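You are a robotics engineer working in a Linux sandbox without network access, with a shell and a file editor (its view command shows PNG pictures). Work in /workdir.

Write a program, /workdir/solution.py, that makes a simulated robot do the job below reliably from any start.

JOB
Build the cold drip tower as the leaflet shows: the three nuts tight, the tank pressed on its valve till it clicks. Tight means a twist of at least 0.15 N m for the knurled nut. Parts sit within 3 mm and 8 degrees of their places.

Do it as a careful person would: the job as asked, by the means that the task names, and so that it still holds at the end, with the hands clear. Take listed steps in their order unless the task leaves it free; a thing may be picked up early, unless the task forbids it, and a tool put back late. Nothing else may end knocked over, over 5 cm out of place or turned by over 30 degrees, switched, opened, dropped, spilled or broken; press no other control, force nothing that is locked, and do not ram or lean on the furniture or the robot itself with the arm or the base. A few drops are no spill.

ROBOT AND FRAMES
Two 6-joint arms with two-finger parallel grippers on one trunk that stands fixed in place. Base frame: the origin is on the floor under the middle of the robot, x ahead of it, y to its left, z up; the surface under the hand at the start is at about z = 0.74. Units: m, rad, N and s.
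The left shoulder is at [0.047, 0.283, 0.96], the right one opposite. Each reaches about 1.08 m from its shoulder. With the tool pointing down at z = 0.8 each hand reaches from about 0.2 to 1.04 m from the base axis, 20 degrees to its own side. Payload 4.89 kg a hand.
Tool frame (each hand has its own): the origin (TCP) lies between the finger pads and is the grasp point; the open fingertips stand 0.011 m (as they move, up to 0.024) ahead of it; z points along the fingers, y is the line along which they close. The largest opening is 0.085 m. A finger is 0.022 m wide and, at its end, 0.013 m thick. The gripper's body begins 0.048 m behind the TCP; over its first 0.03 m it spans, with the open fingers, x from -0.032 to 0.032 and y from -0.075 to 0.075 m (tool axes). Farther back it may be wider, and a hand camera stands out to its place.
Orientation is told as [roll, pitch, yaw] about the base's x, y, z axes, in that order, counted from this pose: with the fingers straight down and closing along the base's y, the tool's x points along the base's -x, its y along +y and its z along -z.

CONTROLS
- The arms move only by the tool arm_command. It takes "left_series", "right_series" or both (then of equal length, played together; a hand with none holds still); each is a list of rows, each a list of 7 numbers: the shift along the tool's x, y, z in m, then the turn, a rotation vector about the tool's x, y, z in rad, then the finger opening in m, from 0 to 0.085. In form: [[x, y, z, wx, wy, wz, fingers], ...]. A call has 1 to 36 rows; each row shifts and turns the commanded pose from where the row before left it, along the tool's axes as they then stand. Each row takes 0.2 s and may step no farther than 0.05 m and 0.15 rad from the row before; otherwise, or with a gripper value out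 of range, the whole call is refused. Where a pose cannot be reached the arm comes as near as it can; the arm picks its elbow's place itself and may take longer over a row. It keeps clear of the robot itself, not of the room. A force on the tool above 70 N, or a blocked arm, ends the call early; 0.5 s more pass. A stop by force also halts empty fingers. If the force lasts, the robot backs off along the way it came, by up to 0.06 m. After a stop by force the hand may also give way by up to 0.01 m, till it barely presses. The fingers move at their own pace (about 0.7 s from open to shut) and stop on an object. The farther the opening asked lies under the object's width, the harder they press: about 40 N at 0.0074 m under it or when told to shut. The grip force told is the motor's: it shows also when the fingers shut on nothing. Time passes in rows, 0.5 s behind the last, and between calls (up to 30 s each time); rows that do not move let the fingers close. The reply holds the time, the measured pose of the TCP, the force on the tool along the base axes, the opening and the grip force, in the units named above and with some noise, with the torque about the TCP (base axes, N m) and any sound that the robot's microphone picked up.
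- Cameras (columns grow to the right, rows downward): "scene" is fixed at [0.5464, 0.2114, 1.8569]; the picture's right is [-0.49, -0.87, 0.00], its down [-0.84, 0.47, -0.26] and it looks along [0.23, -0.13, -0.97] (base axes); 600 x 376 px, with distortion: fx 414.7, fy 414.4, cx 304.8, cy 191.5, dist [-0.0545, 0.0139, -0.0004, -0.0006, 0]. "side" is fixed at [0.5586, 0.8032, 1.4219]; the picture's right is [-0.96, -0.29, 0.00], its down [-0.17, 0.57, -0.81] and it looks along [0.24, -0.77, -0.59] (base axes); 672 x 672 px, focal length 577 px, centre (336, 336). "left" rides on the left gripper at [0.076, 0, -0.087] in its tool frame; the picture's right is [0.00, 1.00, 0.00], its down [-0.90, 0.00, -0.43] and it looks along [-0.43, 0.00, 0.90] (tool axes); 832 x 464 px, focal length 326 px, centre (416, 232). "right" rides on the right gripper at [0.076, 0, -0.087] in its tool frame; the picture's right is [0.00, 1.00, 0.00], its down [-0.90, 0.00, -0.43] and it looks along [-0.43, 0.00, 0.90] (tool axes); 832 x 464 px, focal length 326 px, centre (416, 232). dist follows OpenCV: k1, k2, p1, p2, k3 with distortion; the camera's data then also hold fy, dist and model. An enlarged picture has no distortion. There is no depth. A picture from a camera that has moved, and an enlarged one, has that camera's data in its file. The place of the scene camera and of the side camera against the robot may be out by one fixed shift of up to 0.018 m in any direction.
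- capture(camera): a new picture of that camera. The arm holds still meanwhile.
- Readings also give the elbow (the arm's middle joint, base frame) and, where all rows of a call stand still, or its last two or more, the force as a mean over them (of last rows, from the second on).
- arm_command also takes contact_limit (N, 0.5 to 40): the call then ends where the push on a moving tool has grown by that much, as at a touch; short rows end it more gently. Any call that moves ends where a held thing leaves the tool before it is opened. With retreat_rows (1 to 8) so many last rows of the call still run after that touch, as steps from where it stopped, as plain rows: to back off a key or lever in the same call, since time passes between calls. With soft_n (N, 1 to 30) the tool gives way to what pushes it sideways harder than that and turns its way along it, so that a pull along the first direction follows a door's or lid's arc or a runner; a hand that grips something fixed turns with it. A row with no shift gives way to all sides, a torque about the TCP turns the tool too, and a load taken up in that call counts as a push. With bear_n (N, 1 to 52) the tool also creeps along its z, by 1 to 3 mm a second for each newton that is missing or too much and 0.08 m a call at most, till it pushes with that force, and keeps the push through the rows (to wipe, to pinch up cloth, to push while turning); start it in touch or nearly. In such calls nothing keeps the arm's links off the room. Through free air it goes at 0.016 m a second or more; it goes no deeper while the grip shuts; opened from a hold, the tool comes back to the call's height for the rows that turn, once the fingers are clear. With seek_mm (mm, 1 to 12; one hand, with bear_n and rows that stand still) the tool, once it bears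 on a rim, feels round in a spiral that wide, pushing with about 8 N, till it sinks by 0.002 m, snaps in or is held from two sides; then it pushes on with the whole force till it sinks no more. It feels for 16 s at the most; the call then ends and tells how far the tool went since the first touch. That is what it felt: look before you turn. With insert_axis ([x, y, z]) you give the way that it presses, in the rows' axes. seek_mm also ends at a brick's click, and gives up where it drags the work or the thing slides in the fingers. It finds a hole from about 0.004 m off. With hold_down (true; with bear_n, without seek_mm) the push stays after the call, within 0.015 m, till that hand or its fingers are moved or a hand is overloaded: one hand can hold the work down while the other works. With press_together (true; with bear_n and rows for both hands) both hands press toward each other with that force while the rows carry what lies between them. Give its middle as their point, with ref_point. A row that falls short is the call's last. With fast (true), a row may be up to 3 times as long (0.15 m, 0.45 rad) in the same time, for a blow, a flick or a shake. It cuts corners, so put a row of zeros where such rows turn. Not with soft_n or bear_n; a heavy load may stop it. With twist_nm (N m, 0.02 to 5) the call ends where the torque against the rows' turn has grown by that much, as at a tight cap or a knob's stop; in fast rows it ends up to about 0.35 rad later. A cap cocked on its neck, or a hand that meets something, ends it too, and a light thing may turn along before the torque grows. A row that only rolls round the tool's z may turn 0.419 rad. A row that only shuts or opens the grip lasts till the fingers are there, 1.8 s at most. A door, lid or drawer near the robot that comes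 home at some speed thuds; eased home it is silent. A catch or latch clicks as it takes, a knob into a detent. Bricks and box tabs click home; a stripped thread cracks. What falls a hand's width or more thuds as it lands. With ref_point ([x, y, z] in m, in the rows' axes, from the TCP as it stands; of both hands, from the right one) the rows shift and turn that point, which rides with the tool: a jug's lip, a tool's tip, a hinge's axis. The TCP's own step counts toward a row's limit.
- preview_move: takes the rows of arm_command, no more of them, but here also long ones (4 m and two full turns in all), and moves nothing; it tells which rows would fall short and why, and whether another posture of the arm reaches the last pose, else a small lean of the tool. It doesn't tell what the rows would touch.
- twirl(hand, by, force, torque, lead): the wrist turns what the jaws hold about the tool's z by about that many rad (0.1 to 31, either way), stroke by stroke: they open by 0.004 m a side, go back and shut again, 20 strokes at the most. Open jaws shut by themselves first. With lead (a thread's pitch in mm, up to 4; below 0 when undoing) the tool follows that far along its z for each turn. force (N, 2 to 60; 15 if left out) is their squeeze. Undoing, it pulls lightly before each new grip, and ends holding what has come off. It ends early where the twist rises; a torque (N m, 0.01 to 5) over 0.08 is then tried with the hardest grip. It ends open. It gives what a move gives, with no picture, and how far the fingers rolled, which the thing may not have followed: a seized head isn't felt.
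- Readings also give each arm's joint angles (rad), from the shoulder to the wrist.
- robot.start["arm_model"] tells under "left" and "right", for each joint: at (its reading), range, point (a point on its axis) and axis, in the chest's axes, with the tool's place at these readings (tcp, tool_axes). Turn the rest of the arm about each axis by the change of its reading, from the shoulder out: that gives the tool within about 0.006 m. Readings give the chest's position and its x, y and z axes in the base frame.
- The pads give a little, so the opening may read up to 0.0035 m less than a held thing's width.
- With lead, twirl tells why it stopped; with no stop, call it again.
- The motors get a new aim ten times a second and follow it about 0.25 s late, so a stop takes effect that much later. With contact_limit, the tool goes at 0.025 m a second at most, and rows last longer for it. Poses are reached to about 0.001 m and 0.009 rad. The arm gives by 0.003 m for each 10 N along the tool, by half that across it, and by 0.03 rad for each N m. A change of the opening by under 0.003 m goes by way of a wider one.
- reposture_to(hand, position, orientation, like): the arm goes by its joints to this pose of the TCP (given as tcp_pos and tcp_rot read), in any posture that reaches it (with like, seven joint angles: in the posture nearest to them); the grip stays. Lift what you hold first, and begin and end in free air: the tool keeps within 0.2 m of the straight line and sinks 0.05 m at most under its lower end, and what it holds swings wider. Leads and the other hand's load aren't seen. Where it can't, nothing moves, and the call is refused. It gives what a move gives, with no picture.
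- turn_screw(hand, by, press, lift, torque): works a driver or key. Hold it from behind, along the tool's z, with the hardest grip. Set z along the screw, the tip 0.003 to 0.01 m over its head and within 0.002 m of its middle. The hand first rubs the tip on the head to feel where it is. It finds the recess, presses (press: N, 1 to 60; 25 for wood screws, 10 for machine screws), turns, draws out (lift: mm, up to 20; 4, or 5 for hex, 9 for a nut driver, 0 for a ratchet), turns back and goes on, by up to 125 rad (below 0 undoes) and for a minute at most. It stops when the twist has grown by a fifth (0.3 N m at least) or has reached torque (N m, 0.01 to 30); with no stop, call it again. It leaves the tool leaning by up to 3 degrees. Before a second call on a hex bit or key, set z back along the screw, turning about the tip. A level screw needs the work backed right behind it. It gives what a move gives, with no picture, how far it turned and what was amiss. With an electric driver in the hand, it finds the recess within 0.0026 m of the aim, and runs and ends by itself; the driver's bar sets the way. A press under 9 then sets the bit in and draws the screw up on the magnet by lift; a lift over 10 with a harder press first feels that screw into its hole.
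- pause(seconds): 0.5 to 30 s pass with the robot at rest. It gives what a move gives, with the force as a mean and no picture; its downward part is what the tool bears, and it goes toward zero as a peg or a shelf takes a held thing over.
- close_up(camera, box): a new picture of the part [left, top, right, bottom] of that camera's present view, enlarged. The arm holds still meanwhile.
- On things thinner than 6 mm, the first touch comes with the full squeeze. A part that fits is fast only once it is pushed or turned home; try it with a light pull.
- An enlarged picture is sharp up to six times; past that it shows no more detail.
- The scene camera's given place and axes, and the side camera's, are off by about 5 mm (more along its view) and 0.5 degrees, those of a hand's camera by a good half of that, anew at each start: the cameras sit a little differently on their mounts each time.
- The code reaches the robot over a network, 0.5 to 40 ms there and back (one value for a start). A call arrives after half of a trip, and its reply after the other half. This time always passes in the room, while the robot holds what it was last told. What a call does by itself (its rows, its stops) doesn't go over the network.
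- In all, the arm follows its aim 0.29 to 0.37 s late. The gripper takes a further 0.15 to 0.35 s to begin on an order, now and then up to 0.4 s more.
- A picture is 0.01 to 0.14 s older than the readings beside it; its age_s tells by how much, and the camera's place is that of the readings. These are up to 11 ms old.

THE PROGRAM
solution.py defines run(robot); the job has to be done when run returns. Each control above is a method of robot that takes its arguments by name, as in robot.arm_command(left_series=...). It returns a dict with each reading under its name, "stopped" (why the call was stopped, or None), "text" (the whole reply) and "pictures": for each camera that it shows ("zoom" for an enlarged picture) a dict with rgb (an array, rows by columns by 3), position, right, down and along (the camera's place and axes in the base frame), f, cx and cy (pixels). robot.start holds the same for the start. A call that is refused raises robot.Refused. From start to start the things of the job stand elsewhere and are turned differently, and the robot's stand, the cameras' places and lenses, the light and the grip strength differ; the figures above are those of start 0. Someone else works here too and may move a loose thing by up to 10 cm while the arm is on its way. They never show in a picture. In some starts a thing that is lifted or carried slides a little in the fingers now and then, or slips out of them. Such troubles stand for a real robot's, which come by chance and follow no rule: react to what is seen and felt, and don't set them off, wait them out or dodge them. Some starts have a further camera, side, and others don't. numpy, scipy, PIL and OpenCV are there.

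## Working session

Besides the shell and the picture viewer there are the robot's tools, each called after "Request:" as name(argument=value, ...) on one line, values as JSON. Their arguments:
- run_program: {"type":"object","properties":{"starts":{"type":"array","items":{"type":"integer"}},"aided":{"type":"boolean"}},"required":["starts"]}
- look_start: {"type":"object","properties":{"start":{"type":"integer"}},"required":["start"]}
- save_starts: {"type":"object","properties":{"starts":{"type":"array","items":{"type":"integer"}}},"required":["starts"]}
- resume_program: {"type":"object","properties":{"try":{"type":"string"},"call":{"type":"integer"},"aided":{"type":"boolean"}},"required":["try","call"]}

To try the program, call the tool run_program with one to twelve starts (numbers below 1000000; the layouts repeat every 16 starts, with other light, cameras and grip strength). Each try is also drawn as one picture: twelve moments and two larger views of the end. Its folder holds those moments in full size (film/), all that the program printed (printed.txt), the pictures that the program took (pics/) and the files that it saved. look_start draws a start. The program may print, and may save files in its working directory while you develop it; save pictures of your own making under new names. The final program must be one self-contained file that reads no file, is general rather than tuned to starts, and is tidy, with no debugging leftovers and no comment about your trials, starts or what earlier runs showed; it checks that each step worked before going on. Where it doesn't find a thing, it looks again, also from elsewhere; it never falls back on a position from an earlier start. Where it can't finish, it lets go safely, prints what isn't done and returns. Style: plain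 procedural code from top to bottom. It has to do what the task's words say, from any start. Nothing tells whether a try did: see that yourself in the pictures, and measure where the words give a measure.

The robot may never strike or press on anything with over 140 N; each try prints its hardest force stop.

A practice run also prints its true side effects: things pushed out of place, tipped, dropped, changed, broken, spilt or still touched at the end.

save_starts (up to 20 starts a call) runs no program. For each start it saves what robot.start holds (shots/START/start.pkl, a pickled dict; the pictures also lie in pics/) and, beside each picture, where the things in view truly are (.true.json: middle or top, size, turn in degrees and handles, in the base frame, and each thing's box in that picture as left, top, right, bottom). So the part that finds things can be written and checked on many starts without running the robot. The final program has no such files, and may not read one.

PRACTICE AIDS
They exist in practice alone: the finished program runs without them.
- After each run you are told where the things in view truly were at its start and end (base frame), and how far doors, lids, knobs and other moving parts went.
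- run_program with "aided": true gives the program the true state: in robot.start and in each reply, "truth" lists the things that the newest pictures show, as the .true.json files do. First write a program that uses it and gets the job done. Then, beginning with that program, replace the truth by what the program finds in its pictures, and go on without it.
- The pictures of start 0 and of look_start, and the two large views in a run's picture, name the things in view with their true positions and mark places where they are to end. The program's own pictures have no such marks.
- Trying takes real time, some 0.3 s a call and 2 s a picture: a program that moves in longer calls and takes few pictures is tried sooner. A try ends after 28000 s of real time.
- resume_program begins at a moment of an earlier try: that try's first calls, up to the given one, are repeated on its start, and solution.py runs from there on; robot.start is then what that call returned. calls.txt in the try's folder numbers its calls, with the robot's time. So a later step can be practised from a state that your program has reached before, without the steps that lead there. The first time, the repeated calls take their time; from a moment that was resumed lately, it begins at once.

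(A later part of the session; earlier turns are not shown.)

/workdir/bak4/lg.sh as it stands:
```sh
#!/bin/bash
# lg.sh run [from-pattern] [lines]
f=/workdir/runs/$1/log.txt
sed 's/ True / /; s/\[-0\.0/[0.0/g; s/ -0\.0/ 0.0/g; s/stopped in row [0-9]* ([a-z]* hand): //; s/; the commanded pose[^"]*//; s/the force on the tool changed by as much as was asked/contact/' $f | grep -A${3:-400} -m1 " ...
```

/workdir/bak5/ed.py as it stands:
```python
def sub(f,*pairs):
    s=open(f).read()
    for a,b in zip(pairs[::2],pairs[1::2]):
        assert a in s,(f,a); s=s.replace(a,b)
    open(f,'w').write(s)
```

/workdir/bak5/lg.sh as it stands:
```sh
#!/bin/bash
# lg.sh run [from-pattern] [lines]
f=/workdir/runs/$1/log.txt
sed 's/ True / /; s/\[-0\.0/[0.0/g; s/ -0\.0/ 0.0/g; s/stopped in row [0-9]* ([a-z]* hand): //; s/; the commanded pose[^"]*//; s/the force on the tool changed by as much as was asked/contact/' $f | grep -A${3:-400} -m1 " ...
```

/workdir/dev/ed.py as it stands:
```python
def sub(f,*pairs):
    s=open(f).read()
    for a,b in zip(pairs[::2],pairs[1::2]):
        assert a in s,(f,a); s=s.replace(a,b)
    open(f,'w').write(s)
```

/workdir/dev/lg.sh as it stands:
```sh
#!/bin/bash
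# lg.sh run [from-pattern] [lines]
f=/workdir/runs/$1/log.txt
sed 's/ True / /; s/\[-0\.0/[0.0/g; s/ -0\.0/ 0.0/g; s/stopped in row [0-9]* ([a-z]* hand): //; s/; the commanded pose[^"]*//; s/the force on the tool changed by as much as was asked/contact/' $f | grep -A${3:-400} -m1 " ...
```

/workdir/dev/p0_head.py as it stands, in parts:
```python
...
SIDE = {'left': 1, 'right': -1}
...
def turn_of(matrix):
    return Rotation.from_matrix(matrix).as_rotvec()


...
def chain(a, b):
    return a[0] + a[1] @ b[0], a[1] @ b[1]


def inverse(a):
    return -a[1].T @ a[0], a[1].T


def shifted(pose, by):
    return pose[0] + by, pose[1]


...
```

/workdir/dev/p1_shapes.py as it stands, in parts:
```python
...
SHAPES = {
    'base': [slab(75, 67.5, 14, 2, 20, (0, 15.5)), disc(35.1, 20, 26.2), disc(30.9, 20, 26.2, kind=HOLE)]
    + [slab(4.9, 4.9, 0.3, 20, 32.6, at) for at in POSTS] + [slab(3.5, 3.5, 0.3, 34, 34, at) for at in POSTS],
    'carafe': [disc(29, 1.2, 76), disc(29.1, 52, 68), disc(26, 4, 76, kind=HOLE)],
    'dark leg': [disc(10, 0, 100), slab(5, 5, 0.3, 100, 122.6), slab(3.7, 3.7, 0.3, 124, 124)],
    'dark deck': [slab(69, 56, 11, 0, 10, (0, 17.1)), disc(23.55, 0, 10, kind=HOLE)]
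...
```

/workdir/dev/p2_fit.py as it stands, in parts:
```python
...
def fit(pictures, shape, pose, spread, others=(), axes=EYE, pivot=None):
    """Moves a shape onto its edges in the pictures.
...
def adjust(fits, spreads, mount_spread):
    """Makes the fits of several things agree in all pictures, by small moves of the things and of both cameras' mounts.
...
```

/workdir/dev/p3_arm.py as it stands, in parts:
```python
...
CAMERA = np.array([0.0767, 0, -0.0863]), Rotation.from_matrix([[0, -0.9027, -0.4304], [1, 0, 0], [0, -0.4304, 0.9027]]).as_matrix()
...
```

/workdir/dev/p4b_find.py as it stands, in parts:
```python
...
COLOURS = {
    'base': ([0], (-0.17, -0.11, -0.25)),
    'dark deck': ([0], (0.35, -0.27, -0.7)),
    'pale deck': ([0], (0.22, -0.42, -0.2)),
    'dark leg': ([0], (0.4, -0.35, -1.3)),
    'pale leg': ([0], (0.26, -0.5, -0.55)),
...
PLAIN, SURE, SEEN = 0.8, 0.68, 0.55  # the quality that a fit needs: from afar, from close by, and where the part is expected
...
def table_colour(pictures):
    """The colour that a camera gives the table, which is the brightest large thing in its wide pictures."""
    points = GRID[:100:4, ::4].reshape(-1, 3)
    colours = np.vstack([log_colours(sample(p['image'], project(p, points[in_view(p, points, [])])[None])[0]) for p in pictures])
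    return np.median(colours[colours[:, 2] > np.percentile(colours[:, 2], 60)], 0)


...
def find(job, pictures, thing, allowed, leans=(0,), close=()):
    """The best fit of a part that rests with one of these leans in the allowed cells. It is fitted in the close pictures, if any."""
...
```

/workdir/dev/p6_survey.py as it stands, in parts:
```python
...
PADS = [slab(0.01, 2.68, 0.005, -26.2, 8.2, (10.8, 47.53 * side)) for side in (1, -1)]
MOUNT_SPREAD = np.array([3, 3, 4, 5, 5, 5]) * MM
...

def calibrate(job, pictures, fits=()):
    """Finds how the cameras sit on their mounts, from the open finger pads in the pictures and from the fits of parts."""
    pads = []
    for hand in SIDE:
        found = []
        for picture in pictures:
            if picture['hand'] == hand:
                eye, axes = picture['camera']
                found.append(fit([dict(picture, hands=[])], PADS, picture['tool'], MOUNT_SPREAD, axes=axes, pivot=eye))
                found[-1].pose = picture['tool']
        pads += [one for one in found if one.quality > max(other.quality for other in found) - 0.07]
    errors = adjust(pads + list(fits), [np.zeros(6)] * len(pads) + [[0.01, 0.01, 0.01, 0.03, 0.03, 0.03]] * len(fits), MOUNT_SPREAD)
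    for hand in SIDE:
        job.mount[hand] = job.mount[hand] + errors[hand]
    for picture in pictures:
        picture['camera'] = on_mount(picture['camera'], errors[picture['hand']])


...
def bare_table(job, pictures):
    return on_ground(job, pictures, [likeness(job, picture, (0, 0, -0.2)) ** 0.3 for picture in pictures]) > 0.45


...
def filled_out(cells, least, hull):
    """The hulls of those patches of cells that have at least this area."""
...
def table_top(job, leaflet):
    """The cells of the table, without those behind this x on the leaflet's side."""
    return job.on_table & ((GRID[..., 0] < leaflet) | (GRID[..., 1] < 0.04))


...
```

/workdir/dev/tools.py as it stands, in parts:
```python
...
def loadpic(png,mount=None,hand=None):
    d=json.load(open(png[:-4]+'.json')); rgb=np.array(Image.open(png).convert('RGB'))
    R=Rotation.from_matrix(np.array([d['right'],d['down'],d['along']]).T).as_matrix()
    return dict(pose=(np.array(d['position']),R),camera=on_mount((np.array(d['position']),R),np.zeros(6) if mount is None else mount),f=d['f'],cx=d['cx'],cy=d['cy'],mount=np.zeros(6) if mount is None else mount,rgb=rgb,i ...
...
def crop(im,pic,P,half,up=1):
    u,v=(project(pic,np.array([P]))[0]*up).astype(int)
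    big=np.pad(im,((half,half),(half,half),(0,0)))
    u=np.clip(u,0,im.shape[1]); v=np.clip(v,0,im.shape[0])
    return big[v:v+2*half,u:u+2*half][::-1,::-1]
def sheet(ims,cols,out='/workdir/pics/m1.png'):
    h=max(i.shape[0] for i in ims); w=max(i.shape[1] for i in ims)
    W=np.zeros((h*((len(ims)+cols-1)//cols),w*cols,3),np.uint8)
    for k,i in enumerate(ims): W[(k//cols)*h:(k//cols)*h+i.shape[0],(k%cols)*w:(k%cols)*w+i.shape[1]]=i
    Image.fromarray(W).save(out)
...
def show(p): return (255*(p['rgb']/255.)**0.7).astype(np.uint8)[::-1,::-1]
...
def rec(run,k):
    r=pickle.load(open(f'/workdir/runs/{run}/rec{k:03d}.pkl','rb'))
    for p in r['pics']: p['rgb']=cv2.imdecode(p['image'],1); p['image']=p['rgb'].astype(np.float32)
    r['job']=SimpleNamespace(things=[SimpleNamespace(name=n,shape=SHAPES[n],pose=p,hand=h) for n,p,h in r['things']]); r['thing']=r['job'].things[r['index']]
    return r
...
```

```bash
cd /workdir; cat dev/p2_fit.py
```

```text
# ---------------------------------------------------------------- fitting a shape to the edges in pictures

PROFILE = np.linspace(-1, 1, 61)


def on_mount(pose, error):
    """A camera's pose, corrected for how it sits on its mount."""
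    return chain(pose, (error[:3], turn(error[3:])))


def project(picture, points):
    local = placed(inverse(picture['camera']), points)
    pixels = local[..., :2] / np.maximum(local[..., 2:], 1e-3) * picture['f'] + [picture['cx'] - 0.5, picture['cy'] - 0.5]
    return pixels.astype(np.float32)


def in_view(picture, points, blockers):
    height, width = picture['image'].shape[:2]
    pixels = project(picture, points)
    seen = ((pixels > 4) & (pixels < [width - 5, height - 5])).all(1)
    for shape, pose in blockers:
        if seen.any():
            seen[seen] = ~hidden(points[seen], picture['camera'][0], shape, pose)
    return seen


def sample(image, pixels):
    return cv2.remap(image, pixels[..., 0], pixels[..., 1], cv2.INTER_LINEAR, borderMode=cv2.BORDER_REPLICATE)


def visible_edges(picture, shape, pose, others):
    """The shape's edge points that this picture shows, with their tangents, in the shape's frame."""
    eye = picture['camera'][0]
    points, tangents = model_edges(shape, placed(inverse(pose), eye))
    seen = in_view(picture, placed(pose, points), [(shape, pose)] + list(others) + picture['hands'])
    seen &= np.linalg.norm(np.cross(unit(placed(pose, points) - eye), tangents @ pose[1].T), axis=1) > 0.2
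    return points[seen], tangents[seen]


def edge_profiles(picture, edges, pose, span):
    """For each edge point: its place, its normal across the view, and the edge strength along that normal."""
    points, tangents = placed(pose, edges[0]), edges[1] @ pose[1].T
    rays = points - picture['camera'][0]
    normals = unit(np.cross(rays, tangents))
    pixel = np.linalg.norm(rays, axis=1).mean() / picture['f']
    centre = project(picture, points)
    across = (project(picture, points + normals * MM) - centre)[:, None] / MM
    along = unit(project(picture, points + tangents * MM) - centre)[:, None]
    line = centre[:, None] + across * (PROFILE * span).astype(np.float32)[:, None]
    half = across * np.float32(max(0.8 * pixel, span / 40))
    stride = np.float32(np.clip(0.5 * MM / pixel, 0.8, 2))
    one, two = (sum(sample(picture['image'], line + sign * half + along * (k * stride)) for k in (-1, 0, 1)) / 3 + 10
                for sign in (1, -1))
    change = (one - two) / ndimage.uniform_filter1d(one + two, 1 + 2 * int(200 * pixel / span), axis=1)
    grey = change.mean(2)
    strength = np.sqrt(grey ** 2 + 4 * ((change - grey[..., None]) ** 2).sum(2))
    return points, normals, strength / (strength + 0.06)


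def edge_offsets(strength, span, width):
    """The offset of the best edge near each model point, and how much it counts."""
    peak = (strength[:, 1:-1] >= strength[:, :-2]) & (strength[:, 1:-1] > strength[:, 2:])
    worth = peak * np.maximum(strength[:, 1:-1] - 0.2, 0) * np.exp(-0.5 * (PROFILE[1:-1] * span / width) ** 2)
    best, rows = worth.argmax(1) + 1, np.arange(len(strength))
    before, at, after = (strength[rows, best + k] for k in (-1, 0, 1))
    part = np.clip(0.5 * (before - after) / np.minimum(before - 2 * at + after, -1e-6), -1, 1)
    return (PROFILE[best] + part * (PROFILE[1] - PROFILE[0])) * span, worth.max(1)


def pixel_size(picture, point):
    return np.linalg.norm(point - picture['camera'][0]) / picture['f']


def fit(pictures, shape, pose, spread, others=(), axes=EYE, pivot=None):
    """Moves a shape onto its edges in the pictures.

    spread gives how far it may be off: three shifts and three turns along the given axes, the turns about the pivot.
    The result holds the pose, the share of the edge points that found an edge (quality), and the edges found (marks).
    """
    random = np.random.default_rng(0)
    pivot = pose[0] if pivot is None else pivot
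    spread = np.asarray(spread, float)
    basis = (np.kron(np.eye(2), axes) * spread)[:, spread > 0]
    state = np.zeros(basis.shape[1])

    def moved():
        step = basis @ state
        return pivot + step[:3] + turn(step[3:]) @ (pose[0] - pivot), turn(step[3:]) @ pose[1]

    def measure(span):
        parts = [edge_profiles(picture, edges, moved(), span) for picture, edges in views]
        points, normals, strength = (np.concatenate(column) for column in zip(*parts))
        return points, normals, np.hstack([normals, np.cross(points - pivot - basis[:3] @ state, normals)]) @ basis, strength

    def find_views():
        found = [(picture, visible_edges(picture, shape, moved(), others)) for picture in pictures]
        return [view for view in found if len(view[1][0]) > 8]

    views = find_views()
    if not views:
        return SimpleNamespace(pose=pose, quality=0.0, marks=[])
    fine = max(1.5 * np.mean([pixel_size(picture, pose[0]) for picture, _ in views]), 0.3 * MM)
    doubt, scale = np.percentile(np.linalg.norm(measure(fine)[2], axis=1), 90), 1.0
    while doubt * scale > 0.7 * fine:
        span = 2.5 * doubt * scale + 2 * fine
        _, _, slopes, strength = measure(span)
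        strength = strength - ndimage.uniform_filter1d(strength, 21, axis=1)
        rows = np.arange(0, len(slopes), 1 + len(slopes) // 500)[:, None]
        slopes = (slopes[rows[:, 0]] * 30 / span).astype(np.float32)
        trials = random.normal(size=(500 * min(len(state) - 1, 3) + 300, len(state))) * scale
        trials[0] = 0
        for blur in (2.5, 1.8, 1.2, 0.8):
            smooth = ndimage.gaussian_filter1d(strength, blur, axis=1)
            index = np.clip((slopes @ trials.T.astype(np.float32) + 30.5).astype(np.int32), 0, 60)
            score = smooth[rows, index].mean(0) - 0.002 * ((state + trials) ** 2).sum(1)
            elite = trials[np.argsort(-score)[:20]]
            trials = np.vstack([elite, np.repeat(elite, 15, 0) + random.normal(size=(300, len(state))) * scale * blur / 10])
        state = state + elite[0]
        scale *= 0.35
    views = find_views() or views
    for width in (1.5 * fine, fine, 0.7 * fine, 0.7 * fine):
        points, normals, slopes, strength = measure(3 * fine)
        offsets, weights = edge_offsets(strength, 3 * fine, width)
        weighted = slopes.T * weights / fine ** 2
        state = state + np.linalg.solve(weighted @ slopes + np.eye(len(state)), weighted @ offsets - state)
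    marks, first = [], 0
    for picture, (own_points, tangents) in views:
        part, camera = slice(first, first + len(tangents)), inverse(picture['camera'])
        planes = unit(np.cross(placed(camera, points[part] + normals[part] * offsets[part, None]), tangents @ (camera[1] @ moved()[1]).T))
        marks.append((picture, own_points, planes, weights[part]))
        first += len(tangents)
    return SimpleNamespace(pose=moved(), quality=((weights > 0.05) & (np.abs(offsets) < 0.7 * fine)).mean(), marks=marks)


def adjust(fits, spreads, mount_spread):
    """Makes the fits of several things agree in all pictures, by small moves of the things and of both cameras' mounts.

    The fits get their new poses. Returns each mount's correction.
    """
    spread = np.concatenate([mount_spread, mount_spread] + list(spreads)) + 1e-7
    state = np.zeros(len(spread))
    for loose in (30, 10, 4, 2, 1, 1):
        matrix, vector = np.diag(spread ** -2.0), -state / spread ** 2
        for k, found in enumerate(fits):
            step = state[12 + 6 * k:18 + 6 * k]
            for picture, own_points, planes, weights in found.marks:
                first = 6 * (picture['hand'] == 'right')
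                camera = on_mount(picture['camera'], state[first:first + 6])
                arms = own_points @ (turn(step[3:]) @ found.pose[1]).T
                local, normals = placed(inverse(camera), arms + found.pose[0] + step[:3]), planes @ camera[1].T
                slopes = np.hstack([-planes, -np.cross(local, planes), normals, np.cross(arms, normals)])
                errors, pixel = (local * planes).sum(1), pixel_size(picture, found.pose[0])
                trust = weights / (1 + (errors / (loose * pixel)) ** 2) / (1 + weights.sum() / 30) / (pixel ** 2 / 4 + (0.15 * MM) ** 2)
                index = np.r_[first:first + 6, 12 + 6 * k:18 + 6 * k]
                matrix[np.ix_(index, index)] += slopes.T * trust @ slopes
                vector[index] -= slopes.T @ (trust * errors)
        state += np.linalg.solve(matrix, vector)
    for found, step in zip(fits, state[12:].reshape(-1, 6)):
        found.pose = found.pose[0] + step[:3], turn(step[3:]) @ found.pose[1]
    return {'left': state[:6], 'right': state[6:12]}
```

```bash
cd /workdir; ls runs/034_start224/pics/*.png | xargs -n1 basename | tr '\n' ' '; cat > dev/t32.py <<'E'
from tools import *
ims=[]
fs=sorted(glob.glob('/workdir/runs/034_start224/pics/*.png'))
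fs=[f for f in fs if 'zoom' not in f and ('left' in f or 'right' in f)][-8:]
for f in fs:
    p=loadpic(f); im=cv2.resize((255*(p['rgb']/255.)**0.7).astype(np.uint8),None,fx=2,fy=2,interpolation=cv2.INTER_CUBIC)
    ims.append(crop(im,p,[0.82,0.03,0.77],150,2))
for k in (23,25):
    r=rec('034_start230',k)
    for p in r['pics']: ims.append(cv2.resize(show(p),None,fx=0.72,fy=0.72)[17:317,150:450])
sheet(ims,4)
E
cd dev; python3 t32.py; grep -n "MOVE sieve" -A22 ../runs/034_start230/log.txt | cut -c1-200 | head -40
```

```text
000_left.png 000_right.png 000_scene.png 000_side.png 003_left.png 006_left.png 008_left.png 011_left.png 015_right.png 017_right.png 020_right.png 022_right.png 025_zoom.png 040_left.png 043_left.png 045_left.png 048_left.png 052_right.png 054_right.png 057_right.png 059_right.png 063_zoom.png 065_zoom.png 068_zoom.png 070_zoom.png 073_left.png 075_left.png 077_left.png 080_left.png 083_right.png 085_right.png 088_right.png 090_right.png 094_zoom.png 096_zoom.png 099_zoom.png 101_zoom.png 104_left.png 106_left.png 108_left.png 110_left.png 114_right.png 116_right.png 118_right.png 120_right.png 124_zoom.png 126_zoom.png 129_zoom.png 130_zoom.png 78: 859 == MOVE sieve [814.7 -178.1 743.7] y0.0 l0.9 to [784.0 88.7 849.0] y15.6 l0.0
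79- 865   hover True s83 s89 d [1.2 2.4 0.0] l1.1 TRUE[-1.0 0.7 1.3] y-22 l0
80- 880   pick True right tilt 16 w12  gap 0.0119 38.8
81- 889   meas21 True H85 d77 d78 c68 c70 moved [-1.8 -0.6 2.5] seat moved [-0.3 0.3 0.2] off [-2.6 -1.1 76.7] y0.0 l1.3 TRUE[0.9 0.1 -0.9] y-7 l1
82- 899   meas22 True H66 d67 d68 c69 c77 moved [0.6 -0.1 -0.1] seat moved [0.2 -0.1 -0.0] off [-0.1 -0.6 63.6] y0.0 l0.5 TRUE[0.3 0.7 -0.8] y-7 l1
83- 912   lower [0.0 0.3 24.0] from [-0.3 0.1 64.2] F [-0.1, -0.3, -1.1] free
84- 916   meas23 True s84 d74 d74 c77 c73 moved [0.1 -0.4 -0.3] seat moved [-0.5 -0.0 -0.7] off [0.6 -0.4 0.5] y0.0 l0.6 TRUE[0.0 0.4 0.1] y-8 l0
85- 916   => True sieve [784.0 88.6 848.9] y15.2 l0.6 seat [0.6 -0.4 0.5]
86- 916   STATE 491 plate
87- 916 == MOVE plate [660.9 120.3 740.4] y-0.0 l0.1 to [783.5 89.4 904.2] y15.6 l0.0
88- 926   hover True p79 p77 d [-0.2 -0.2 0.0] l0.0 TRUE[1.2 -0.1 -0.4] y179 l0
89- 935   pick True left tilt 0 w14  gap 0.0138 35.2
90- 942   meas24 True H61 d65 d66 c55 c60 moved [0.1 -0.9 -0.1] seat moved [0.3 -0.7 0.1] off [-0.9 -0.1 20.1] y0.0 l0.7 TRUE[1.1 1.4 -0.4] y-150 l0
91- 948   meas25 True H62 d72 d73 c62 c65 moved [1.2 0.1 -0.3] seat moved [2.3 -0.4 0.0] off [-0.8 0.7 8.2] y0.0 l1.3 TRUE[-0.3 1.0 -0.5] y-150 l1
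92- 958   lower [0.9 -0.9 6.4] from [-0.2 -0.6 8.2] F [0.1, 0.6, 1.1] stop
93- 959   meas26 True H61 d69 d69 c61 c64 moved [-0.7 1.2 0.4] seat moved [0.5 -0.2 -0.5] off [0.4 2.3 12.9] y0.0 l1.6 TRUE[-0.0 -0.3 -1.7] y-150 l2
94- 962   meas27 True H64 d69 d70 c66 c74 moved [-0.4 0.5 0.2] seat moved [1.4 -0.6 -0.5] off [-1.7 1.3 9.6] y0.0 l0.6 TRUE[0.7 -0.7 -2.9] y-150 l4
95- 966   lower [0.1 0.8 8.7] from [0.1 0.3 8.7] F [0.7, 0.1, 1.2] stop
96- 967   meas28 True H65 d66 d66 c71 c69 moved [0.5 0.3 -0.3] seat moved [0.2 -0.2 -0.1] off [-0.2 2.2 12.3] y0.0 l0.5 TRUE[1.0 -0.4 -2.6] y-150 l4
97- 971   meas29 True H63 d66 d66 c64 c64 moved [0.1 -0.2 0.4] seat moved [-0.1 0.1 0.0] off [0.4 0.7 9.4] y0.0 l0.9 TRUE[0.4 0.0 -3.7] y-150 l5
98- 976   lower [-0.0 0.6 8.6] from [0.1 0.6 8.9] F [-0.8, -0.8, 0.7] stop
99- 977   meas30 True H58 d68 d68 c68 c64 moved [0.5 -0.5 0.1] seat moved [-0.6 0.4 0.4] off [0.1 -0.8 12.2] y0.0 l2.2 TRUE[0.4 0.1 -3.9] y-150 l5
100- 981   meas31 True H62 d70 d70 c67 c69 moved [-0.4 0.3 -0.2] seat moved [0.8 0.1 -0.1] off [-0.5 -0.3 8.5] y0.0 l1.3 TRUE[1.1 -0.5 -3.1] y-150 l4
```

View /workdir/pics/m1.png

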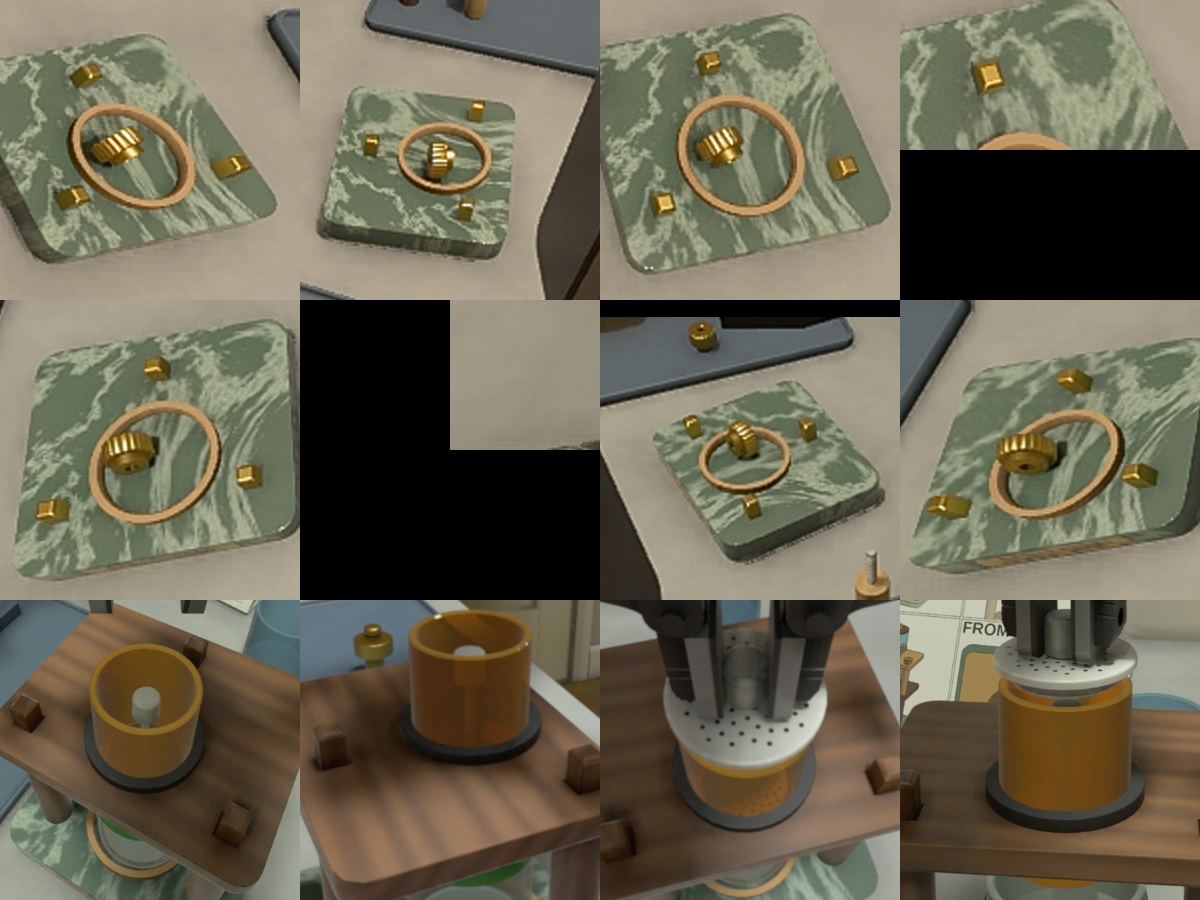

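```bash
cd /workdir; dev/lg.sh 034_start230 SURVEY 76 175 | grep -v -E "STATE|=>" 
```

```text
 484 SURVEY  cpu 100 [-0.3 3.2 -1.4 1.7 1.0 -0.9] [3.9 1.6 -10.9 -2.9 -3.9 -2.7]
 484 SITE [784.0 92.0 740.0] y-90.0 l0.0 [] cpu 103
 484 == MOVE base [807.0 -31.4 739.9] y-78.0 l0.1 to [784.0 92.0 740.0] y-90.0 l0.0
 495   hover b84 b84 d [-0.6 0.2 0.0] l0.2 TRUE[0.5 0.0 0.1] y-78 l0
 510   pick left tilt 0 w70  gap 0.0678 38.6
 513   meas1 H84 moved [-0.6 -0.1 -0.1] seat moved [0.0 0.0 0.0] off [-4.0 0.6 13.3] y-0.3 l0.3 TRUE[0.5 -0.6 -0.3] y-90 l0
 521   lower [-0.2 -1.7 0.0] from [0.1 -0.3 1.7] F [0.8, 0.3, -7.8] stop
 524   meas2 b86 moved [-0.4 -1.7 0.1] seat moved [0.0 0.0 0.0] off [-0.4 -1.7 0.1] y0.3 l0.5 TRUE[0.9 -0.3 -0.1] y-90 l0
 524 == MOVE carafe [761.3 -303.5 743.3] y-0.0 l0.6 to [783.8 90.3 760.1] y-89.7 l0.0
 571   look_again carafe c13 c14 c88 c57 c83 c73 [791.6 -343.6 743.6] y-0.0 l0.5
 571   hover False  d [30.3 -40.1 0.3] l0.5 TRUE[1.4 2.6 1.4] y-60 l0
 579   hover c88 c83 d [1.1 1.6 0.0] l0.4 TRUE[0.3 1.0 1.4] y-60 l0
 592   pick right tilt 15 w58  gap 0.0582 38.8
 601   meas3 H74 b82 moved [-1.2 0.0 1.8] seat moved [0.3 -0.3 -1.0] off [-5.7 0.5 20.9] y0.0 l0.3 TRUE[0.6 -0.6 0.0] y-30 l1
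 606   meas4 H79 b82 moved [0.1 -0.2 -0.2] seat moved [0.1 -0.1 0.0] off [0.1 -0.1 9.1] y0.0 l0.4 TRUE[0.7 0.1 -0.3] y-30 l1
 616   lower [1.2 -0.1 0.4] from [0.7 -0.1 8.5] F [-0.1, 0.2, 0.2] stop
 620   meas5 c79 b79 b79 moved [1.0 -1.1 0.3] seat moved [0.2 -0.1 -0.3] off [0.8 -0.9 0.6] y-0.0 l0.3 TRUE[-0.2 0.1 0.5] y-30 l0
 620 == MOVE dark leg [928.5 -188.2 743.6] y89.6 l0.0 to [840.5 90.1 758.9] y-89.7 l0.0
 627   hover d98 d99 d [-0.1 1.8 0.0] l0.4 TRUE[-0.4 1.4 1.4] y-90 l0
 640   pick right tilt 30 w10  gap 0.01 38.8
 648   meas6 H86 b80 b80 moved [-0.9 -0.8 1.8] seat moved [-1.2 -0.3 0.0] off [-1.0 0.3 32.0] y-0.2 l0.2 TRUE[0.7 0.9 0.0] y-91 l0
 652   meas7 H92 b85 moved [-0.6 0.0 -0.2] seat moved [-0.2 0.2 0.0] off [-0.1 -0.4 16.6] y-0.3 l0.3 TRUE[1.0 0.5 0.4] y-91 l0
 665   lower [0.1 0.7 0.6] from [0.5 0.4 16.2] F [-1.8, -1.3, 7.7] free
 669   meas8 d88 b82 moved [0.8 -0.2 0.8] seat moved [0.0 -0.3 -0.1] off [0.7 0.1 0.9] y-0.6 l0.4 TRUE[0.1 1.2 0.2] y-90 l0
 669 == MOVE dark leg [928.0 -268.4 744.1] y89.6 l0.0 to [762.6 141.2 758.4] y-89.5 l0.0
 677   hover d97 d97 d [-0.2 1.8 0.0] l0.5 TRUE[0.3 1.6 0.9] y-90 l0
 688   pick right tilt 15 w10  gap 0.01 38.1
 699   meas9 H88 b88 moved [-0.5 -0.8 0.8] seat moved [1.6 -0.3 0.2] off [-0.5 3.1 27.5] y0.1 l0.2 TRUE[0.3 1.0 -0.1] y-89 l1
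 706   meas10 H86 b88 moved [0.3 -0.1 0.2] seat moved [0.0 0.1 0.0] off [0.5 -0.7 16.3] y-0.4 l0.2 TRUE[0.3 0.7 0.0] y-90 l1
 715   lower [-0.1 1.1 1.4] from [-0.1 0.2 16.1] F [0.1, -0.4, 11.8] free
 718   meas11 d92 b85 moved [-0.4 0.0 0.6] seat moved [0.1 -0.2 -0.2] off [-0.6 0.2 0.8] y0.3 l0.5 TRUE[0.2 2.0 0.8] y-89 l0
 718 == MOVE dark leg [927.2 -351.2 743.2] y89.6 l0.0 to [764.3 36.4 759.3] y-90.0 l0.0
 726   hover d98 d97 d [0.9 4.4 0.0] l0.5 TRUE[-0.1 1.9 1.8] y-90 l0
 738   pick right tilt 0 w10  gap 0.0102 38.7
 746   meas12 H82 b77 b78 moved [-0.1 -1.3 1.3] seat moved [0.5 0.5 -0.3] off [-3.8 -2.2 31.0] y-0.7 l0.2 TRUE[0.0 0.3 0.1] y-90 l1
 750   meas13 H84 b76 b76 moved [0.0 -0.2 0.2] seat moved [0.1 -0.2 0.0] off [-0.3 0.2 17.1] y-0.2 l0.3 TRUE[0.4 0.1 -0.1] y-90 l1
 762   lower [0.2 0.3 1.1] from [0.4 0.2 17.1] F [0.5, 0.1, 0.8] stop
 765   meas14 d84 b71 b72 moved [0.0 -0.4 0.4] seat moved [-0.1 -0.3 -0.3] off [0.2 -0.1 0.8] y0.2 l0.5 TRUE[0.0 1.7 0.6] y-90 l0
 765 == MOVE dark deck [842.4 341.5 761.2] y-90.4 l0.4 to [784.7 89.6 858.9] y-89.8 l0.0
 772   hover d93 d94 d [1.3 -0.3 0.0] l0.1 TRUE[0.3 -0.2 -0.2] y-90 l0
 783   pick left tilt 0 w48  gap 0.046 38.0
 790   meas15 H82 b85 d88 d86 d92 moved [-0.6 -2.1 0.1] seat moved [0.4 0.6 1.0] off [-1.9 0.0 35.3] y-0.6 l0.1 TRUE[0.6 0.9 -0.2] y-90 l0
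 797   meas16 H79 b72 b76 d88 d87 d97 moved [-0.1 0.1 0.0] seat moved [-0.5 0.6 0.0] off [0.0 -0.9 26.8] y-0.6 l0.1 TRUE[0.3 1.2 -0.7] y-90 l0
 807   lower [-0.6 -0.2 0.4] from [-0.3 0.0 26.5] F [-1.0, 0.8, 1.2] stop
 811   meas17 d62 b57 b64 d69 d73 d75 d75 d82 moved [-0.6 -0.5 0.2] seat moved [0.5 -0.4 0.1] off [-1.1 -0.1 0.1] y-0.0 l0.2 TRUE[-0.1 0.5 -0.1] y-89 l0
 811 == MOVE cup [682.2 -81.6 738.3] y-0.0 l0.8 to [784.0 90.2 845.8] y-89.5 l0.0
 815     ! travel failed right [520.0 -360.0 1050.0] None
 818   hover c89 c89 d [1.0 2.7 0.0] l0.1 TRUE[-0.2 0.9 1.7] y162 l0
 830   pick left tilt 0 w46  gap 0.0448 35.9
 837   meas18 H68 d72 d74 moved [0.5 -0.7 1.3] seat moved [0.6 -0.7 -0.8] off [1.2 -1.5 42.2] y0.0 l0.1 TRUE[-0.8 1.0 -0.2] y178 l1
 846   meas19 H66 d72 d73 moved [0.0 0.2 0.3] seat moved [-0.7 -0.3 0.3] off [0.8 0.9 26.8] y0.0 l0.1 TRUE[-0.7 0.9 0.0] y178 l1
 856   lower [1.0 0.1 0.2] from [0.3 0.1 26.8] F [-0.4, -0.2, 0.2] stop
 859   meas20 c68 d69 d68 moved [0.0 -0.5 -0.6] seat moved [0.0 0.0 0.3] off [0.0 -0.5 -0.8] y0.0 l0.2 TRUE[0.0 1.3 0.3] y177 l0
 859 == MOVE sieve [814.7 -178.1 743.7] y0.0 l0.9 to [784.0 88.7 849.0] y15.6 l0.0
 865   hover s83 s89 d [1.2 2.4 0.0] l1.1 TRUE[-1.0 0.7 1.3] y-22 l0
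 880   pick right tilt 16 w12  gap 0.0119 38.8
 889   meas21 H85 d77 d78 c68 c70 moved [-1.8 -0.6 2.5] seat moved [-0.3 0.3 0.2] off [-2.6 -1.1 76.7] y0.0 l1.3 TRUE[0.9 0.1 -0.9] y-7 l1
 899   meas22 H66 d67 d68 c69 c77 moved [0.6 -0.1 -0.1] seat moved [0.2 -0.1 0.0] off [-0.1 -0.6 63.6] y0.0 l0.5 TRUE[0.3 0.7 -0.8] y-7 l1
 912   lower [0.0 0.3 24.0] from [-0.3 0.1 64.2] F [-0.1, -0.3, -1.1] free
 916   meas23 s84 d74 d74 c77 c73 moved [0.1 -0.4 -0.3] seat moved [-0.5 0.0 -0.7] off [0.6 -0.4 0.5] y0.0 l0.6 TRUE[0.0 0.4 0.1] y-8 l0
```

```bash
cd /workdir/dev; grep -h SURVEY ../runs/03[24]_*/log.txt | sed 's/.*cpu//' ; head -30 ../runs/034_start230/log.txt | cut -c1-200 | head -20; ls ../runs/034_start230/pics/*.png | xargs -n1 basename | head -14 | tr '\n' ' '; cat ../runs/034_start230/pics/015_right.json | head -c 700
```

```text
 23 [-2.4 2.0 -1.7 -1.0 1.0 -2.7] [-0.2 -0.3 -0.3 -5.0 3.3 2.3]
 25 [-1.1 -2.1 -2.4 -4.6 0.9 0.4] [0.2 -2.3 -2.4 -0.4 -2.2 -6.6]
 21 [2.4 -0.4 1.6 -4.1 -1.4 -0.0] [-3.7 -1.4 -9.5 2.7 0.0 0.4]
 22 [-0.6 -0.0 -3.6 -2.7 1.0 -2.7] [0.9 -0.1 0.5 -5.5 -2.0 -2.4]
 33 [-0.3 1.4 1.4 -2.0 1.5 -2.4] [0.2 0.3 1.3 -4.0 -4.3 -5.6]
 22 [-2.8 0.3 -1.7 -0.5 1.8 3.0] [-1.3 -2.6 1.5 2.5 -3.3 -3.8]
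 31 [-0.1 0.1 -3.1 -2.3 1.3 -0.3] [1.3 -2.3 -0.3 0.2 4.8 1.6]
 29 [3.8 0.7 1.3 -4.5 2.4 5.2] [-0.1 -0.5 -1.7 -0.4 1.2 0.8]
 27 [1.6 0.7 -2.8 -1.1 0.1 -2.6] [0.3 -0.2 -0.7 -2.6 2.4 -4.5]
 22 [-1.8 -1.2 4.4 -3.4 -6.2 -4.0] [-0.5 -0.3 3.8 1.2 -2.2 0.1]
 28 [-2.0 -2.8 -4.4 -4.5 -5.3 1.9] [-0.3 1.6 0.7 1.1 0.8 3.4]
 28 [2.9 0.0 -5.8 -2.6 -1.4 -2.1] [-1.4 1.6 -1.2 1.2 -2.5 -0.4]
 27 [2.5 3.1 2.6 2.7 -0.9 1.1] [1.5 -0.4 1.9 -6.6 -1.0 1.7]
 26 [-2.1 -0.8 3.7 -2.2 3.1 5.7] [0.2 0.8 -1.9 -2.7 -3.2 -2.4]
 29 [1.9 0.1 0.9 -1.0 2.8 -5.4] [-2.9 1.6 -0.1 -3.4 -2.1 1.5]
 50 [0.2 -3.3 3.2 2.6 3.0 1.8] [0.1 1.1 -0.8 -5.6 -2.2 -1.1]
 100 [-0.3 3.2 -1.4 1.7 1.0 -0.9] [3.9 1.6 -10.9 -2.9 -3.9 -2.7]
 31 [0.4 -0.7 -1.4 0.3 1.0 3.7] [-0.2 -2.4 -5.3 -0.2 4.3 3.1]
  99   look_again base b78 d84 p72 d89 d88 d76 p90 p85 p92 c79 c84 t81 l82 v80 n76 n71 n54 p72 s85 b82 b68 b87 b89 [807.0 -31.4 739.9] y-78.0 l0.1
 146   look_again pale deck p90 p65 p96 p96 [693.1 342.8 761.1] y-90.3 l0.1
 188   look_again dark leg d88 d74 d85 d65 [927.2 -351.2 743.2] y49.4 l1.6
 233   look_again cup c87 c66 c85 c49 [682.2 -81.6 738.3] y-0.0 l0.8
 280   look_again valve v82 v56 v82 v48 [732.9 -220.9 742.8] y0.0 l0.8
 350   look_again nut n79 n63 n82 n46 n73 n68 n80 n73 [907.4 207.2 744.6] y0.0 l1.0
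 394   look_again nut n62 n65 n71 n78 [984.4 362.1 739.6] y0.0 l1.1
 440   look_again nut n80 n69 n55 n84 [703.9 -7.7 741.3] y-0.0 l2.5
 484   look_again plate p87 p64 p76 p73 [660.9 120.3 740.4] y-0.0 l0.1
 484 SURVEY  cpu 100 [-0.3 3.2 -1.4 1.7 1.0 -0.9] [3.9 1.6 -10.9 -2.9 -3.9 -2.7]
 484 SITE [784.0 92.0 740.0] y-90.0 l0.0 [] cpu 103
 484   STATE 220 base
 484 == MOVE base [807.0 -31.4 739.9] y-78.0 l0.1 to [784.0 92.0 740.0] y-90.0 l0.0
 495   hover True b84 b84 d [-0.6 0.2 0.0] l0.2 TRUE[0.5 -0.0 0.1] y-78 l0
 510   pick True left tilt 0 w70  gap 0.0678 38.6
 513   meas1 True H84 moved [-0.6 -0.1 -0.1] seat moved [0.0 0.0 0.0] off [-4.0 0.6 13.3] y-0.3 l0.3 TRUE[0.5 -0.6 -0.3] y-90 l0
 521   lower [-0.2 -1.7 -0.0] from [0.1 -0.3 1.7] F [0.8, 0.3, -7.8] stop
 524   meas2 True b86 moved [-0.4 -1.7 0.1] seat moved [0.0 0.0 0.0] off [-0.4 -1.7 0.1] y0.3 l0.5 TRUE[0.9 -0.3 -0.1] y-90 l0
 524   => True base [783.6 90.3 740.1] y-89.7 l0.5 seat [-0.4 -1.7 0.1]
 524   STATE 243 carafe
000_left.png 000_right.png 000_scene.png 000_side.png 003_left.png 006_left.png 008_left.png 011_left.png 015_right.png 017_right.png 020_right.png 022_right.png 026_left.png 029_left.png {"position": [0.6637, -0.1606, 1.1679], "right": [-0.0006, 1.0, 0.0022], "down": [0.9031, -0.0004, 0.4294], "along": [0.4294, 0.0022, -0.9031], "f": 326.4, "cx": 416.0, "cy": 232.0, "age_s": 0.029}xargs: basename: terminated by signal 13
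```

```bash
cd /workdir/dev; cat t17.py | head -60
```

```text
# dry run with the survey replaced by stored poses and all fits succeeding
import sys,os,json,glob,pickle
s=int(sys.argv[1]); os.makedirs('/tmp/f_start%d'%s,exist_ok=True); os.chdir('/tmp/f_start%d'%s); open('log.txt','w')
src=open('/workdir/dev/t6.py').read().split('for v in')[0]; exec(src)
V=pickle.load(open(sys.argv[2],'rb')) if len(sys.argv)>2 else None
def survey(job):
    JOB[0]=job
    pics=take_round(job)
    for t,(k,q) in zip(job.things,V['things']): t.pose=q
    job.table_room,job.tray_room=V['table_room'],V['tray_room']; job.right_edge=GRID[V['on_table']][:,1].min(); job.rims=V.get('rims',V['table_room']<-1)
def fit(pictures,shape,pose,*a,**k): return SimpleNamespace(pose=pose,quality=0.9,marks=[])
_ac=Fake.arm_command
def ac(s,**k):
    job=JOB[0]
    for h in SIDE:
        rows=k.get(h+'_series')
        if rows and 'contact_limit' in k and STOP[0] is not None: k[h+'_series']=[list(np.array(STOP[0])/36)+[0,0,0,rows[0][6]]]*36
    r=_ac(s,**k)
    for h in SIDE:
        if k.get(h+'_series') and WID[0] and WID[0][0]==h and r[h+'_finger_gap']<WID[0][1]: r[h+'_finger_gap']=WID[0][1]-0.002
    return r
STOP=[None];WID=[None];Fake.arm_command=ac
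_pu=pick_up
def pick_up(job,thing,hand,o): WID[0]=(hand,o.width); return _pu(job,thing,hand,o)
def lower(job,thing,place): straight(job,thing.hand,shifted(job.aim[thing.hand],-UP*(thing.pose[0][2]-seat_of(place)[0][2]))); return 0
_lg=let_go
def let_go(job,thing,h): WID[0]=None; _lg(job,thing,h)
Fake.twirl=lambda s,**k: dict(s.now,text='twist')
run(Fake()); os.system("grep -v 'meas[0-9]\\|lower\\|=> True' log.txt | cut -c1-110")
```

```bash
cd /workdir/dev; cat > t33.py <<'E'
from tools import *
def survey_pics(run):
    fs=[f for f in sorted(glob.glob(f'/workdir/runs/{run}/pics/*.png')) if ('left' in f or 'right' in f) and '000_' not in f][:8]
    pics=[loadpic(f) for f in fs]
    for p in pics: p['tool']=chain(p['pose'],inverse(CAMERA))
    return pics
def new_job():
    names=[name for name in COLOURS for _ in range(3 if name in ('dark leg','pale leg','nut') else 1)]
    return SimpleNamespace(mount={h:np.zeros(6) for h in SIDE},things=[SimpleNamespace(name=n,shape=SHAPES[n],pose=None,hand=None,built=False,barred=[]) for n in names])
def mm(v,n=1): return '['+' '.join('%.*f'%(n,x*1000) for x in np.ravel(v))+']'
def findall(job,pictures):
    fits=[]
    for t in job.things: t.pose=None
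    for thing in job.things:
        fits.append(find(job,pictures,thing,table_top(job,1.015)))
        thing.pose=fits[-1].pose if fits[-1].quality>SURE else None
    print('  q',' '.join('%.0f'%(f.quality*100) for f in fits))
    return fits
if __name__=='__main__':
  for run in sys.argv[1:]:
    pictures=survey_pics(run); job=new_job(); print(run)
    for p in pictures:
        eye,axes=p['camera']; f=fit([dict(p,hands=[])],PADS,p['tool'],MOUNT_SPREAD,axes=axes,pivot=eye)
        cam=chain(p['tool'],chain(inverse(f.pose),p['camera'])); e=chain(inverse(p['camera']),cam)
        print('  ',p['hand'],'q%.2f'%f.quality,mm(e[0]),mm(turn_of(e[1])))
    calibrate(job,pictures); print(mm(job.mount['left']),mm(job.mount['right']))
    job.white={h:table_colour([p for p in pictures if p['hand']==h]) for h in SIDE}
    job.on_table=filled_out(bare_table(job,pictures),0.05,cv2.convexHull)
    for it in range(3):
        fits=findall(job,pictures)
        calibrate(job,pictures,[f for t,f in zip(job.things,fits) if t.pose is not None]); print(mm(job.mount['left']),mm(job.mount['right']))
E
time python3 t33.py 034_start230 032_start212
```

```text
034_start230
   left q0.99 [-0.1 2.6 -1.4] [0.3 0.4 -1.5]
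   left q0.99 [-0.1 2.7 -1.4] [1.0 0.4 -0.5]
   left q0.97 [-0.1 2.6 -1.4] [-0.1 0.2 -1.2]
   left q0.99 [-0.0 2.6 -1.4] [0.8 0.2 -0.2]
   right q0.74 [3.4 -1.6 -2.9] [0.1 2.1 1.4]
   right q0.76 [3.4 -2.2 -1.5] [0.4 2.0 1.1]
   right q1.00 [3.4 1.5 -9.6] [-1.0 1.7 0.0]
   right q1.00 [3.4 1.5 -9.5] [-1.6 1.3 0.0]
[-0.3 2.8 -1.4 2.8 1.7 -1.4] [3.4 1.4 -9.6 -2.1 2.1 0.0]
  q 88 86 83 94 92 94 98 94 97 89 93 88 97 89 84 80 79 90 95
[-0.4 2.7 -1.0 1.7 2.7 -0.7] [3.0 1.5 -10.1 -1.2 4.9 -0.1]
  q 91 90 94 94 93 94 98 95 96 91 94 88 98 91 86 83 83 91 98
[-0.4 2.7 -1.0 1.4 3.1 -0.5] [2.9 1.6 -10.2 -0.9 5.6 -0.1]
  q 91 91 94 94 93 95 98 96 96 91 95 89 98 91 86 84 83 91 98
[-0.4 2.7 -1.0 1.3 3.2 -0.4] [2.9 1.6 -10.2 -0.9 5.8 -0.1]
032_start212
   left q1.00 [2.4 -0.2 1.3] [-1.6 0.5 -0.7]
   left q0.99 [2.3 -0.2 1.3] [-1.5 0.7 -1.1]
   left q0.93 [2.4 -0.2 1.3] [-1.2 0.6 -1.3]
   left q1.00 [2.4 -0.2 1.3] [-1.3 0.3 -0.6]
   right q1.00 [-3.4 -2.0 -9.5] [-0.5 -1.0 0.6]
   right q1.00 [-3.4 -2.0 -9.4] [-0.2 -0.8 0.2]
   right q1.00 [-3.4 -1.9 -9.6] [0.6 -0.6 1.2]
   right q1.00 [-3.4 -2.0 -9.5] [0.2 -0.9 0.7]
[2.4 -0.5 1.4 -4.5 0.4 -0.9] [-3.4 -2.0 -9.5 -0.5 -0.5 0.8]
  q 94 95 98 95 95 94 97 97 94 88 91 89 97 96 90 89 90 93 98
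[2.7 -0.5 1.5 -4.3 -1.7 -0.1] [-3.4 -1.8 -9.4 1.8 -0.4 0.7]
  q 95 96 99 95 95 94 97 97 96 90 89 90 96 97 91 89 89 93 99
[2.7 -0.5 1.5 -4.3 -2.1 0.0] [-3.4 -1.7 -9.4 2.3 -0.3 0.7]
  q 95 96 99 95 95 94 97 97 96 90 89 90 96 97 91 89 89 94 99
[2.7 -0.5 1.5 -4.3 -2.2 -0.0] [-3.4 -1.7 -9.4 2.3 -0.3 0.7]
real	1m51.765s
user	2m26.933s
sys	0m10.284s
```

```bash
cd /workdir; for r in 225 226 227 228 229 231; do grep -E "rolled [0-9]|  snug|=> tight|strokes: [12]'" runs/034_start$r/log.txt | sed -E 's/.*(rolled [0-9.]+) [lr] .*/\1/; s/.*fingers rolled: ([0-9.]+).*/tw \1/; s/.*(snug|tight) .* dl[-0-9]*:([-0-9]+) pl[-0-9]*:([-0-9]+).*/\1 \2 \3/' | tr '\n' ' ' | sed 's/rolled/\nrolled/g'; done; echo; dev/lg.sh 032_start222 "left the tool" 3 200; grep -B4 "left the tool" runs/032_start22[12]/log.txt | grep -E "MOVE|left the" | cut -c1-170
```

```text
rolled 0.82 snug -92 -96 tw 0.227 tight -94 -96 
rolled 1.00 snug -92 -94 tw 0.244 tight -91 -94 
rolled 0.51 snug -92 -89 tw 0.244 tight -90 -89 
rolled 0.23 snug -91 -95 tw 0.244 tight -94 -97 
rolled 0.37 snug -94 -98 tw 0.14 tight -94 -98 
rolled 0.91 snug -93 -97 tw 0.14 tight -92 -97 
rolled 0.20 snug -91 -96 tw 0.262 tight -94 -97 
rolled 0.54 snug -93 -96 tw 0.157 tight -93 -96 
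rolled 0.21 snug -93 -98 tw 0.017 tight -93 -98 
rolled 0.54 snug -91 -94 tw 0.209 tight -93 -95 
rolled 0.60 snug -93 -97 tw 0.209 tight -92 -97 
rolled 0.89 snug -93 -97 tw 0.209 tight -93 -97 
rolled 0.23 snug -92 -96 tw 0.262 tight -94 -97 
rolled 0.63 snug -94 -98 tw 0.157 tight -94 -98 
rolled 0.68 snug -93 -95 tw 0.157 tight -91 -95 
rolled 0.80 snug -92 -96 tw 0.244 tight -94 -95 
rolled 0.29 snug -93 -8 tw 0.244 tight -93 -8 
rolled 0.58 snug -93 -97 tw 0.157 tight -93 -97 
  73     ! left ['the held thing left the tool
  75   pick False left tilt 4 w24  gap 0.0335 0.1
  77   hover n79 n90 d [0.9 1.5 0.0] l19.4 
  87   pick left tilt 5 w24  gap 0.0223 26.8
runs/032_start221/log.txt- 662 == MOVE nut [804.6 140.2 738.8] y-0.1 l4.1 to [744.6 -16.8 971.7] y90.3 l0.0
runs/032_start221/log.txt: 687     ! left ['stopped in row 11 (left hand): the held thing left the tool; the commanded pose is now the measured one']
runs/032_start221/log.txt: 687     ! travel failed left [743.6 -16.2 1018.5] stopped in row 11 (left hand): the held thing left the tool; the commanded pose is now the me
runs/032_start221/log.txt- 801 == MOVE nut [724.0 236.0 762.0] y-90.0 l90.0 to [744.6 -16.8 971.7] y90.3 l0.0
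runs/032_start221/log.txt: 833     ! left ['heard: thud', 'stopped in row 2 (left hand): the held thing left the tool; the commanded pose is now the measured one']
runs/032_start222/log.txt-  27 == MOVE nut [746.5 154.4 739.1] y-0.1 l4.9 to [724.0 488.0 745.0] y-0.1 l0.0
runs/032_start222/log.txt:  73     ! left ['stopped in row 10 (left hand): the held thing left the tool; the commanded pose is now the measured one']
runs/032_start222/log.txt- 780 == MOVE nut [634.7 37.8 739.9] y-0.0 l1.1 to [828.0 80.0 971.6] y179.8 l0.0
runs/032_start222/log.txt: 805     ! left ['heard: thud, thud', 'stopped in row 9 (left hand): the held thing left the tool; the commanded pose is now the measured one']
runs/032_start222/log.txt: 805     ! travel failed left [823.1 81.3 1018.2] stopped in row 9 (left hand): the held thing left the tool; the commanded pose is now the meas
```

```bash
cd /workdir/dev; python3 - <<'E'
from ed import sub
sub('p6_survey.py',
'''def calibrate(job, pictures, fits=()):
    """Finds how the cameras sit on their mounts, from the open finger pads in the pictures and from the fits of parts."""
    pads = []
    for hand in SIDE:
        found = []
        for picture in pictures:
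            if picture['hand'] == hand:
                eye, axes = picture['camera']
                found.append(fit([dict(picture, hands=[])], PADS, picture['tool'], MOUNT_SPREAD, axes=axes, pivot=eye))
                found[-1].pose = picture['tool']
        pads += [one for one in found if one.quality > max(other.quality for other in found) - 0.07]
    errors = adjust(pads + list(fits), [np.zeros(6)] * len(pads) + [[0.01, 0.01, 0.01, 0.03, 0.03, 0.03]] * len(fits), MOUNT_SPREAD)
''','''def fit_pads(pictures):
    """The best fits of the open finger pads in these pictures of one camera."""
    fits = []
    for picture in pictures:
        eye, axes = picture['camera']
        starts = [shifted(picture['tool'], axes[:, 2] * depth) for depth in (0, -0.008, 0.008)]
        fits.append(max((fit([dict(picture, hands=[])], PADS, start, MOUNT_SPREAD, axes=axes, pivot=eye) for start in starts),
                        key=lambda found: found.quality))
        fits[-1].pose = picture['tool']
    return [found for found in fits if found.quality > max(other.quality for other in fits) - 0.07]


def calibrate(job, pictures, pads, fits=()):
    """Finds how the cameras sit on their mounts, from the fits of the finger pads and of parts."""
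    errors = adjust(pads + list(fits), [np.zeros(6)] * len(pads) + [[0.01, 0.01, 0.01, 0.03, 0.03, 0.03]] * len(fits), MOUNT_SPREAD)
''',
"fits.append(max((fit([dict(picture, hands=[])], PADS, start, MOUNT_SPREAD, axes=axes, pivot=eye) for start in starts),",
"fits.append(max((fit([picture], PADS, start, MOUNT_SPREAD, axes=axes, pivot=eye) for start in starts),",
)
E
grep -n "picture\['hands'\]" *.py | grep "^p"
```

```text
p2_fit.py:35:    seen = in_view(picture, placed(pose, points), [(shape, pose)] + list(others) + picture['hands'])
p4b_find.py:67:    for shape, pose in blockers + picture['hands']:
```

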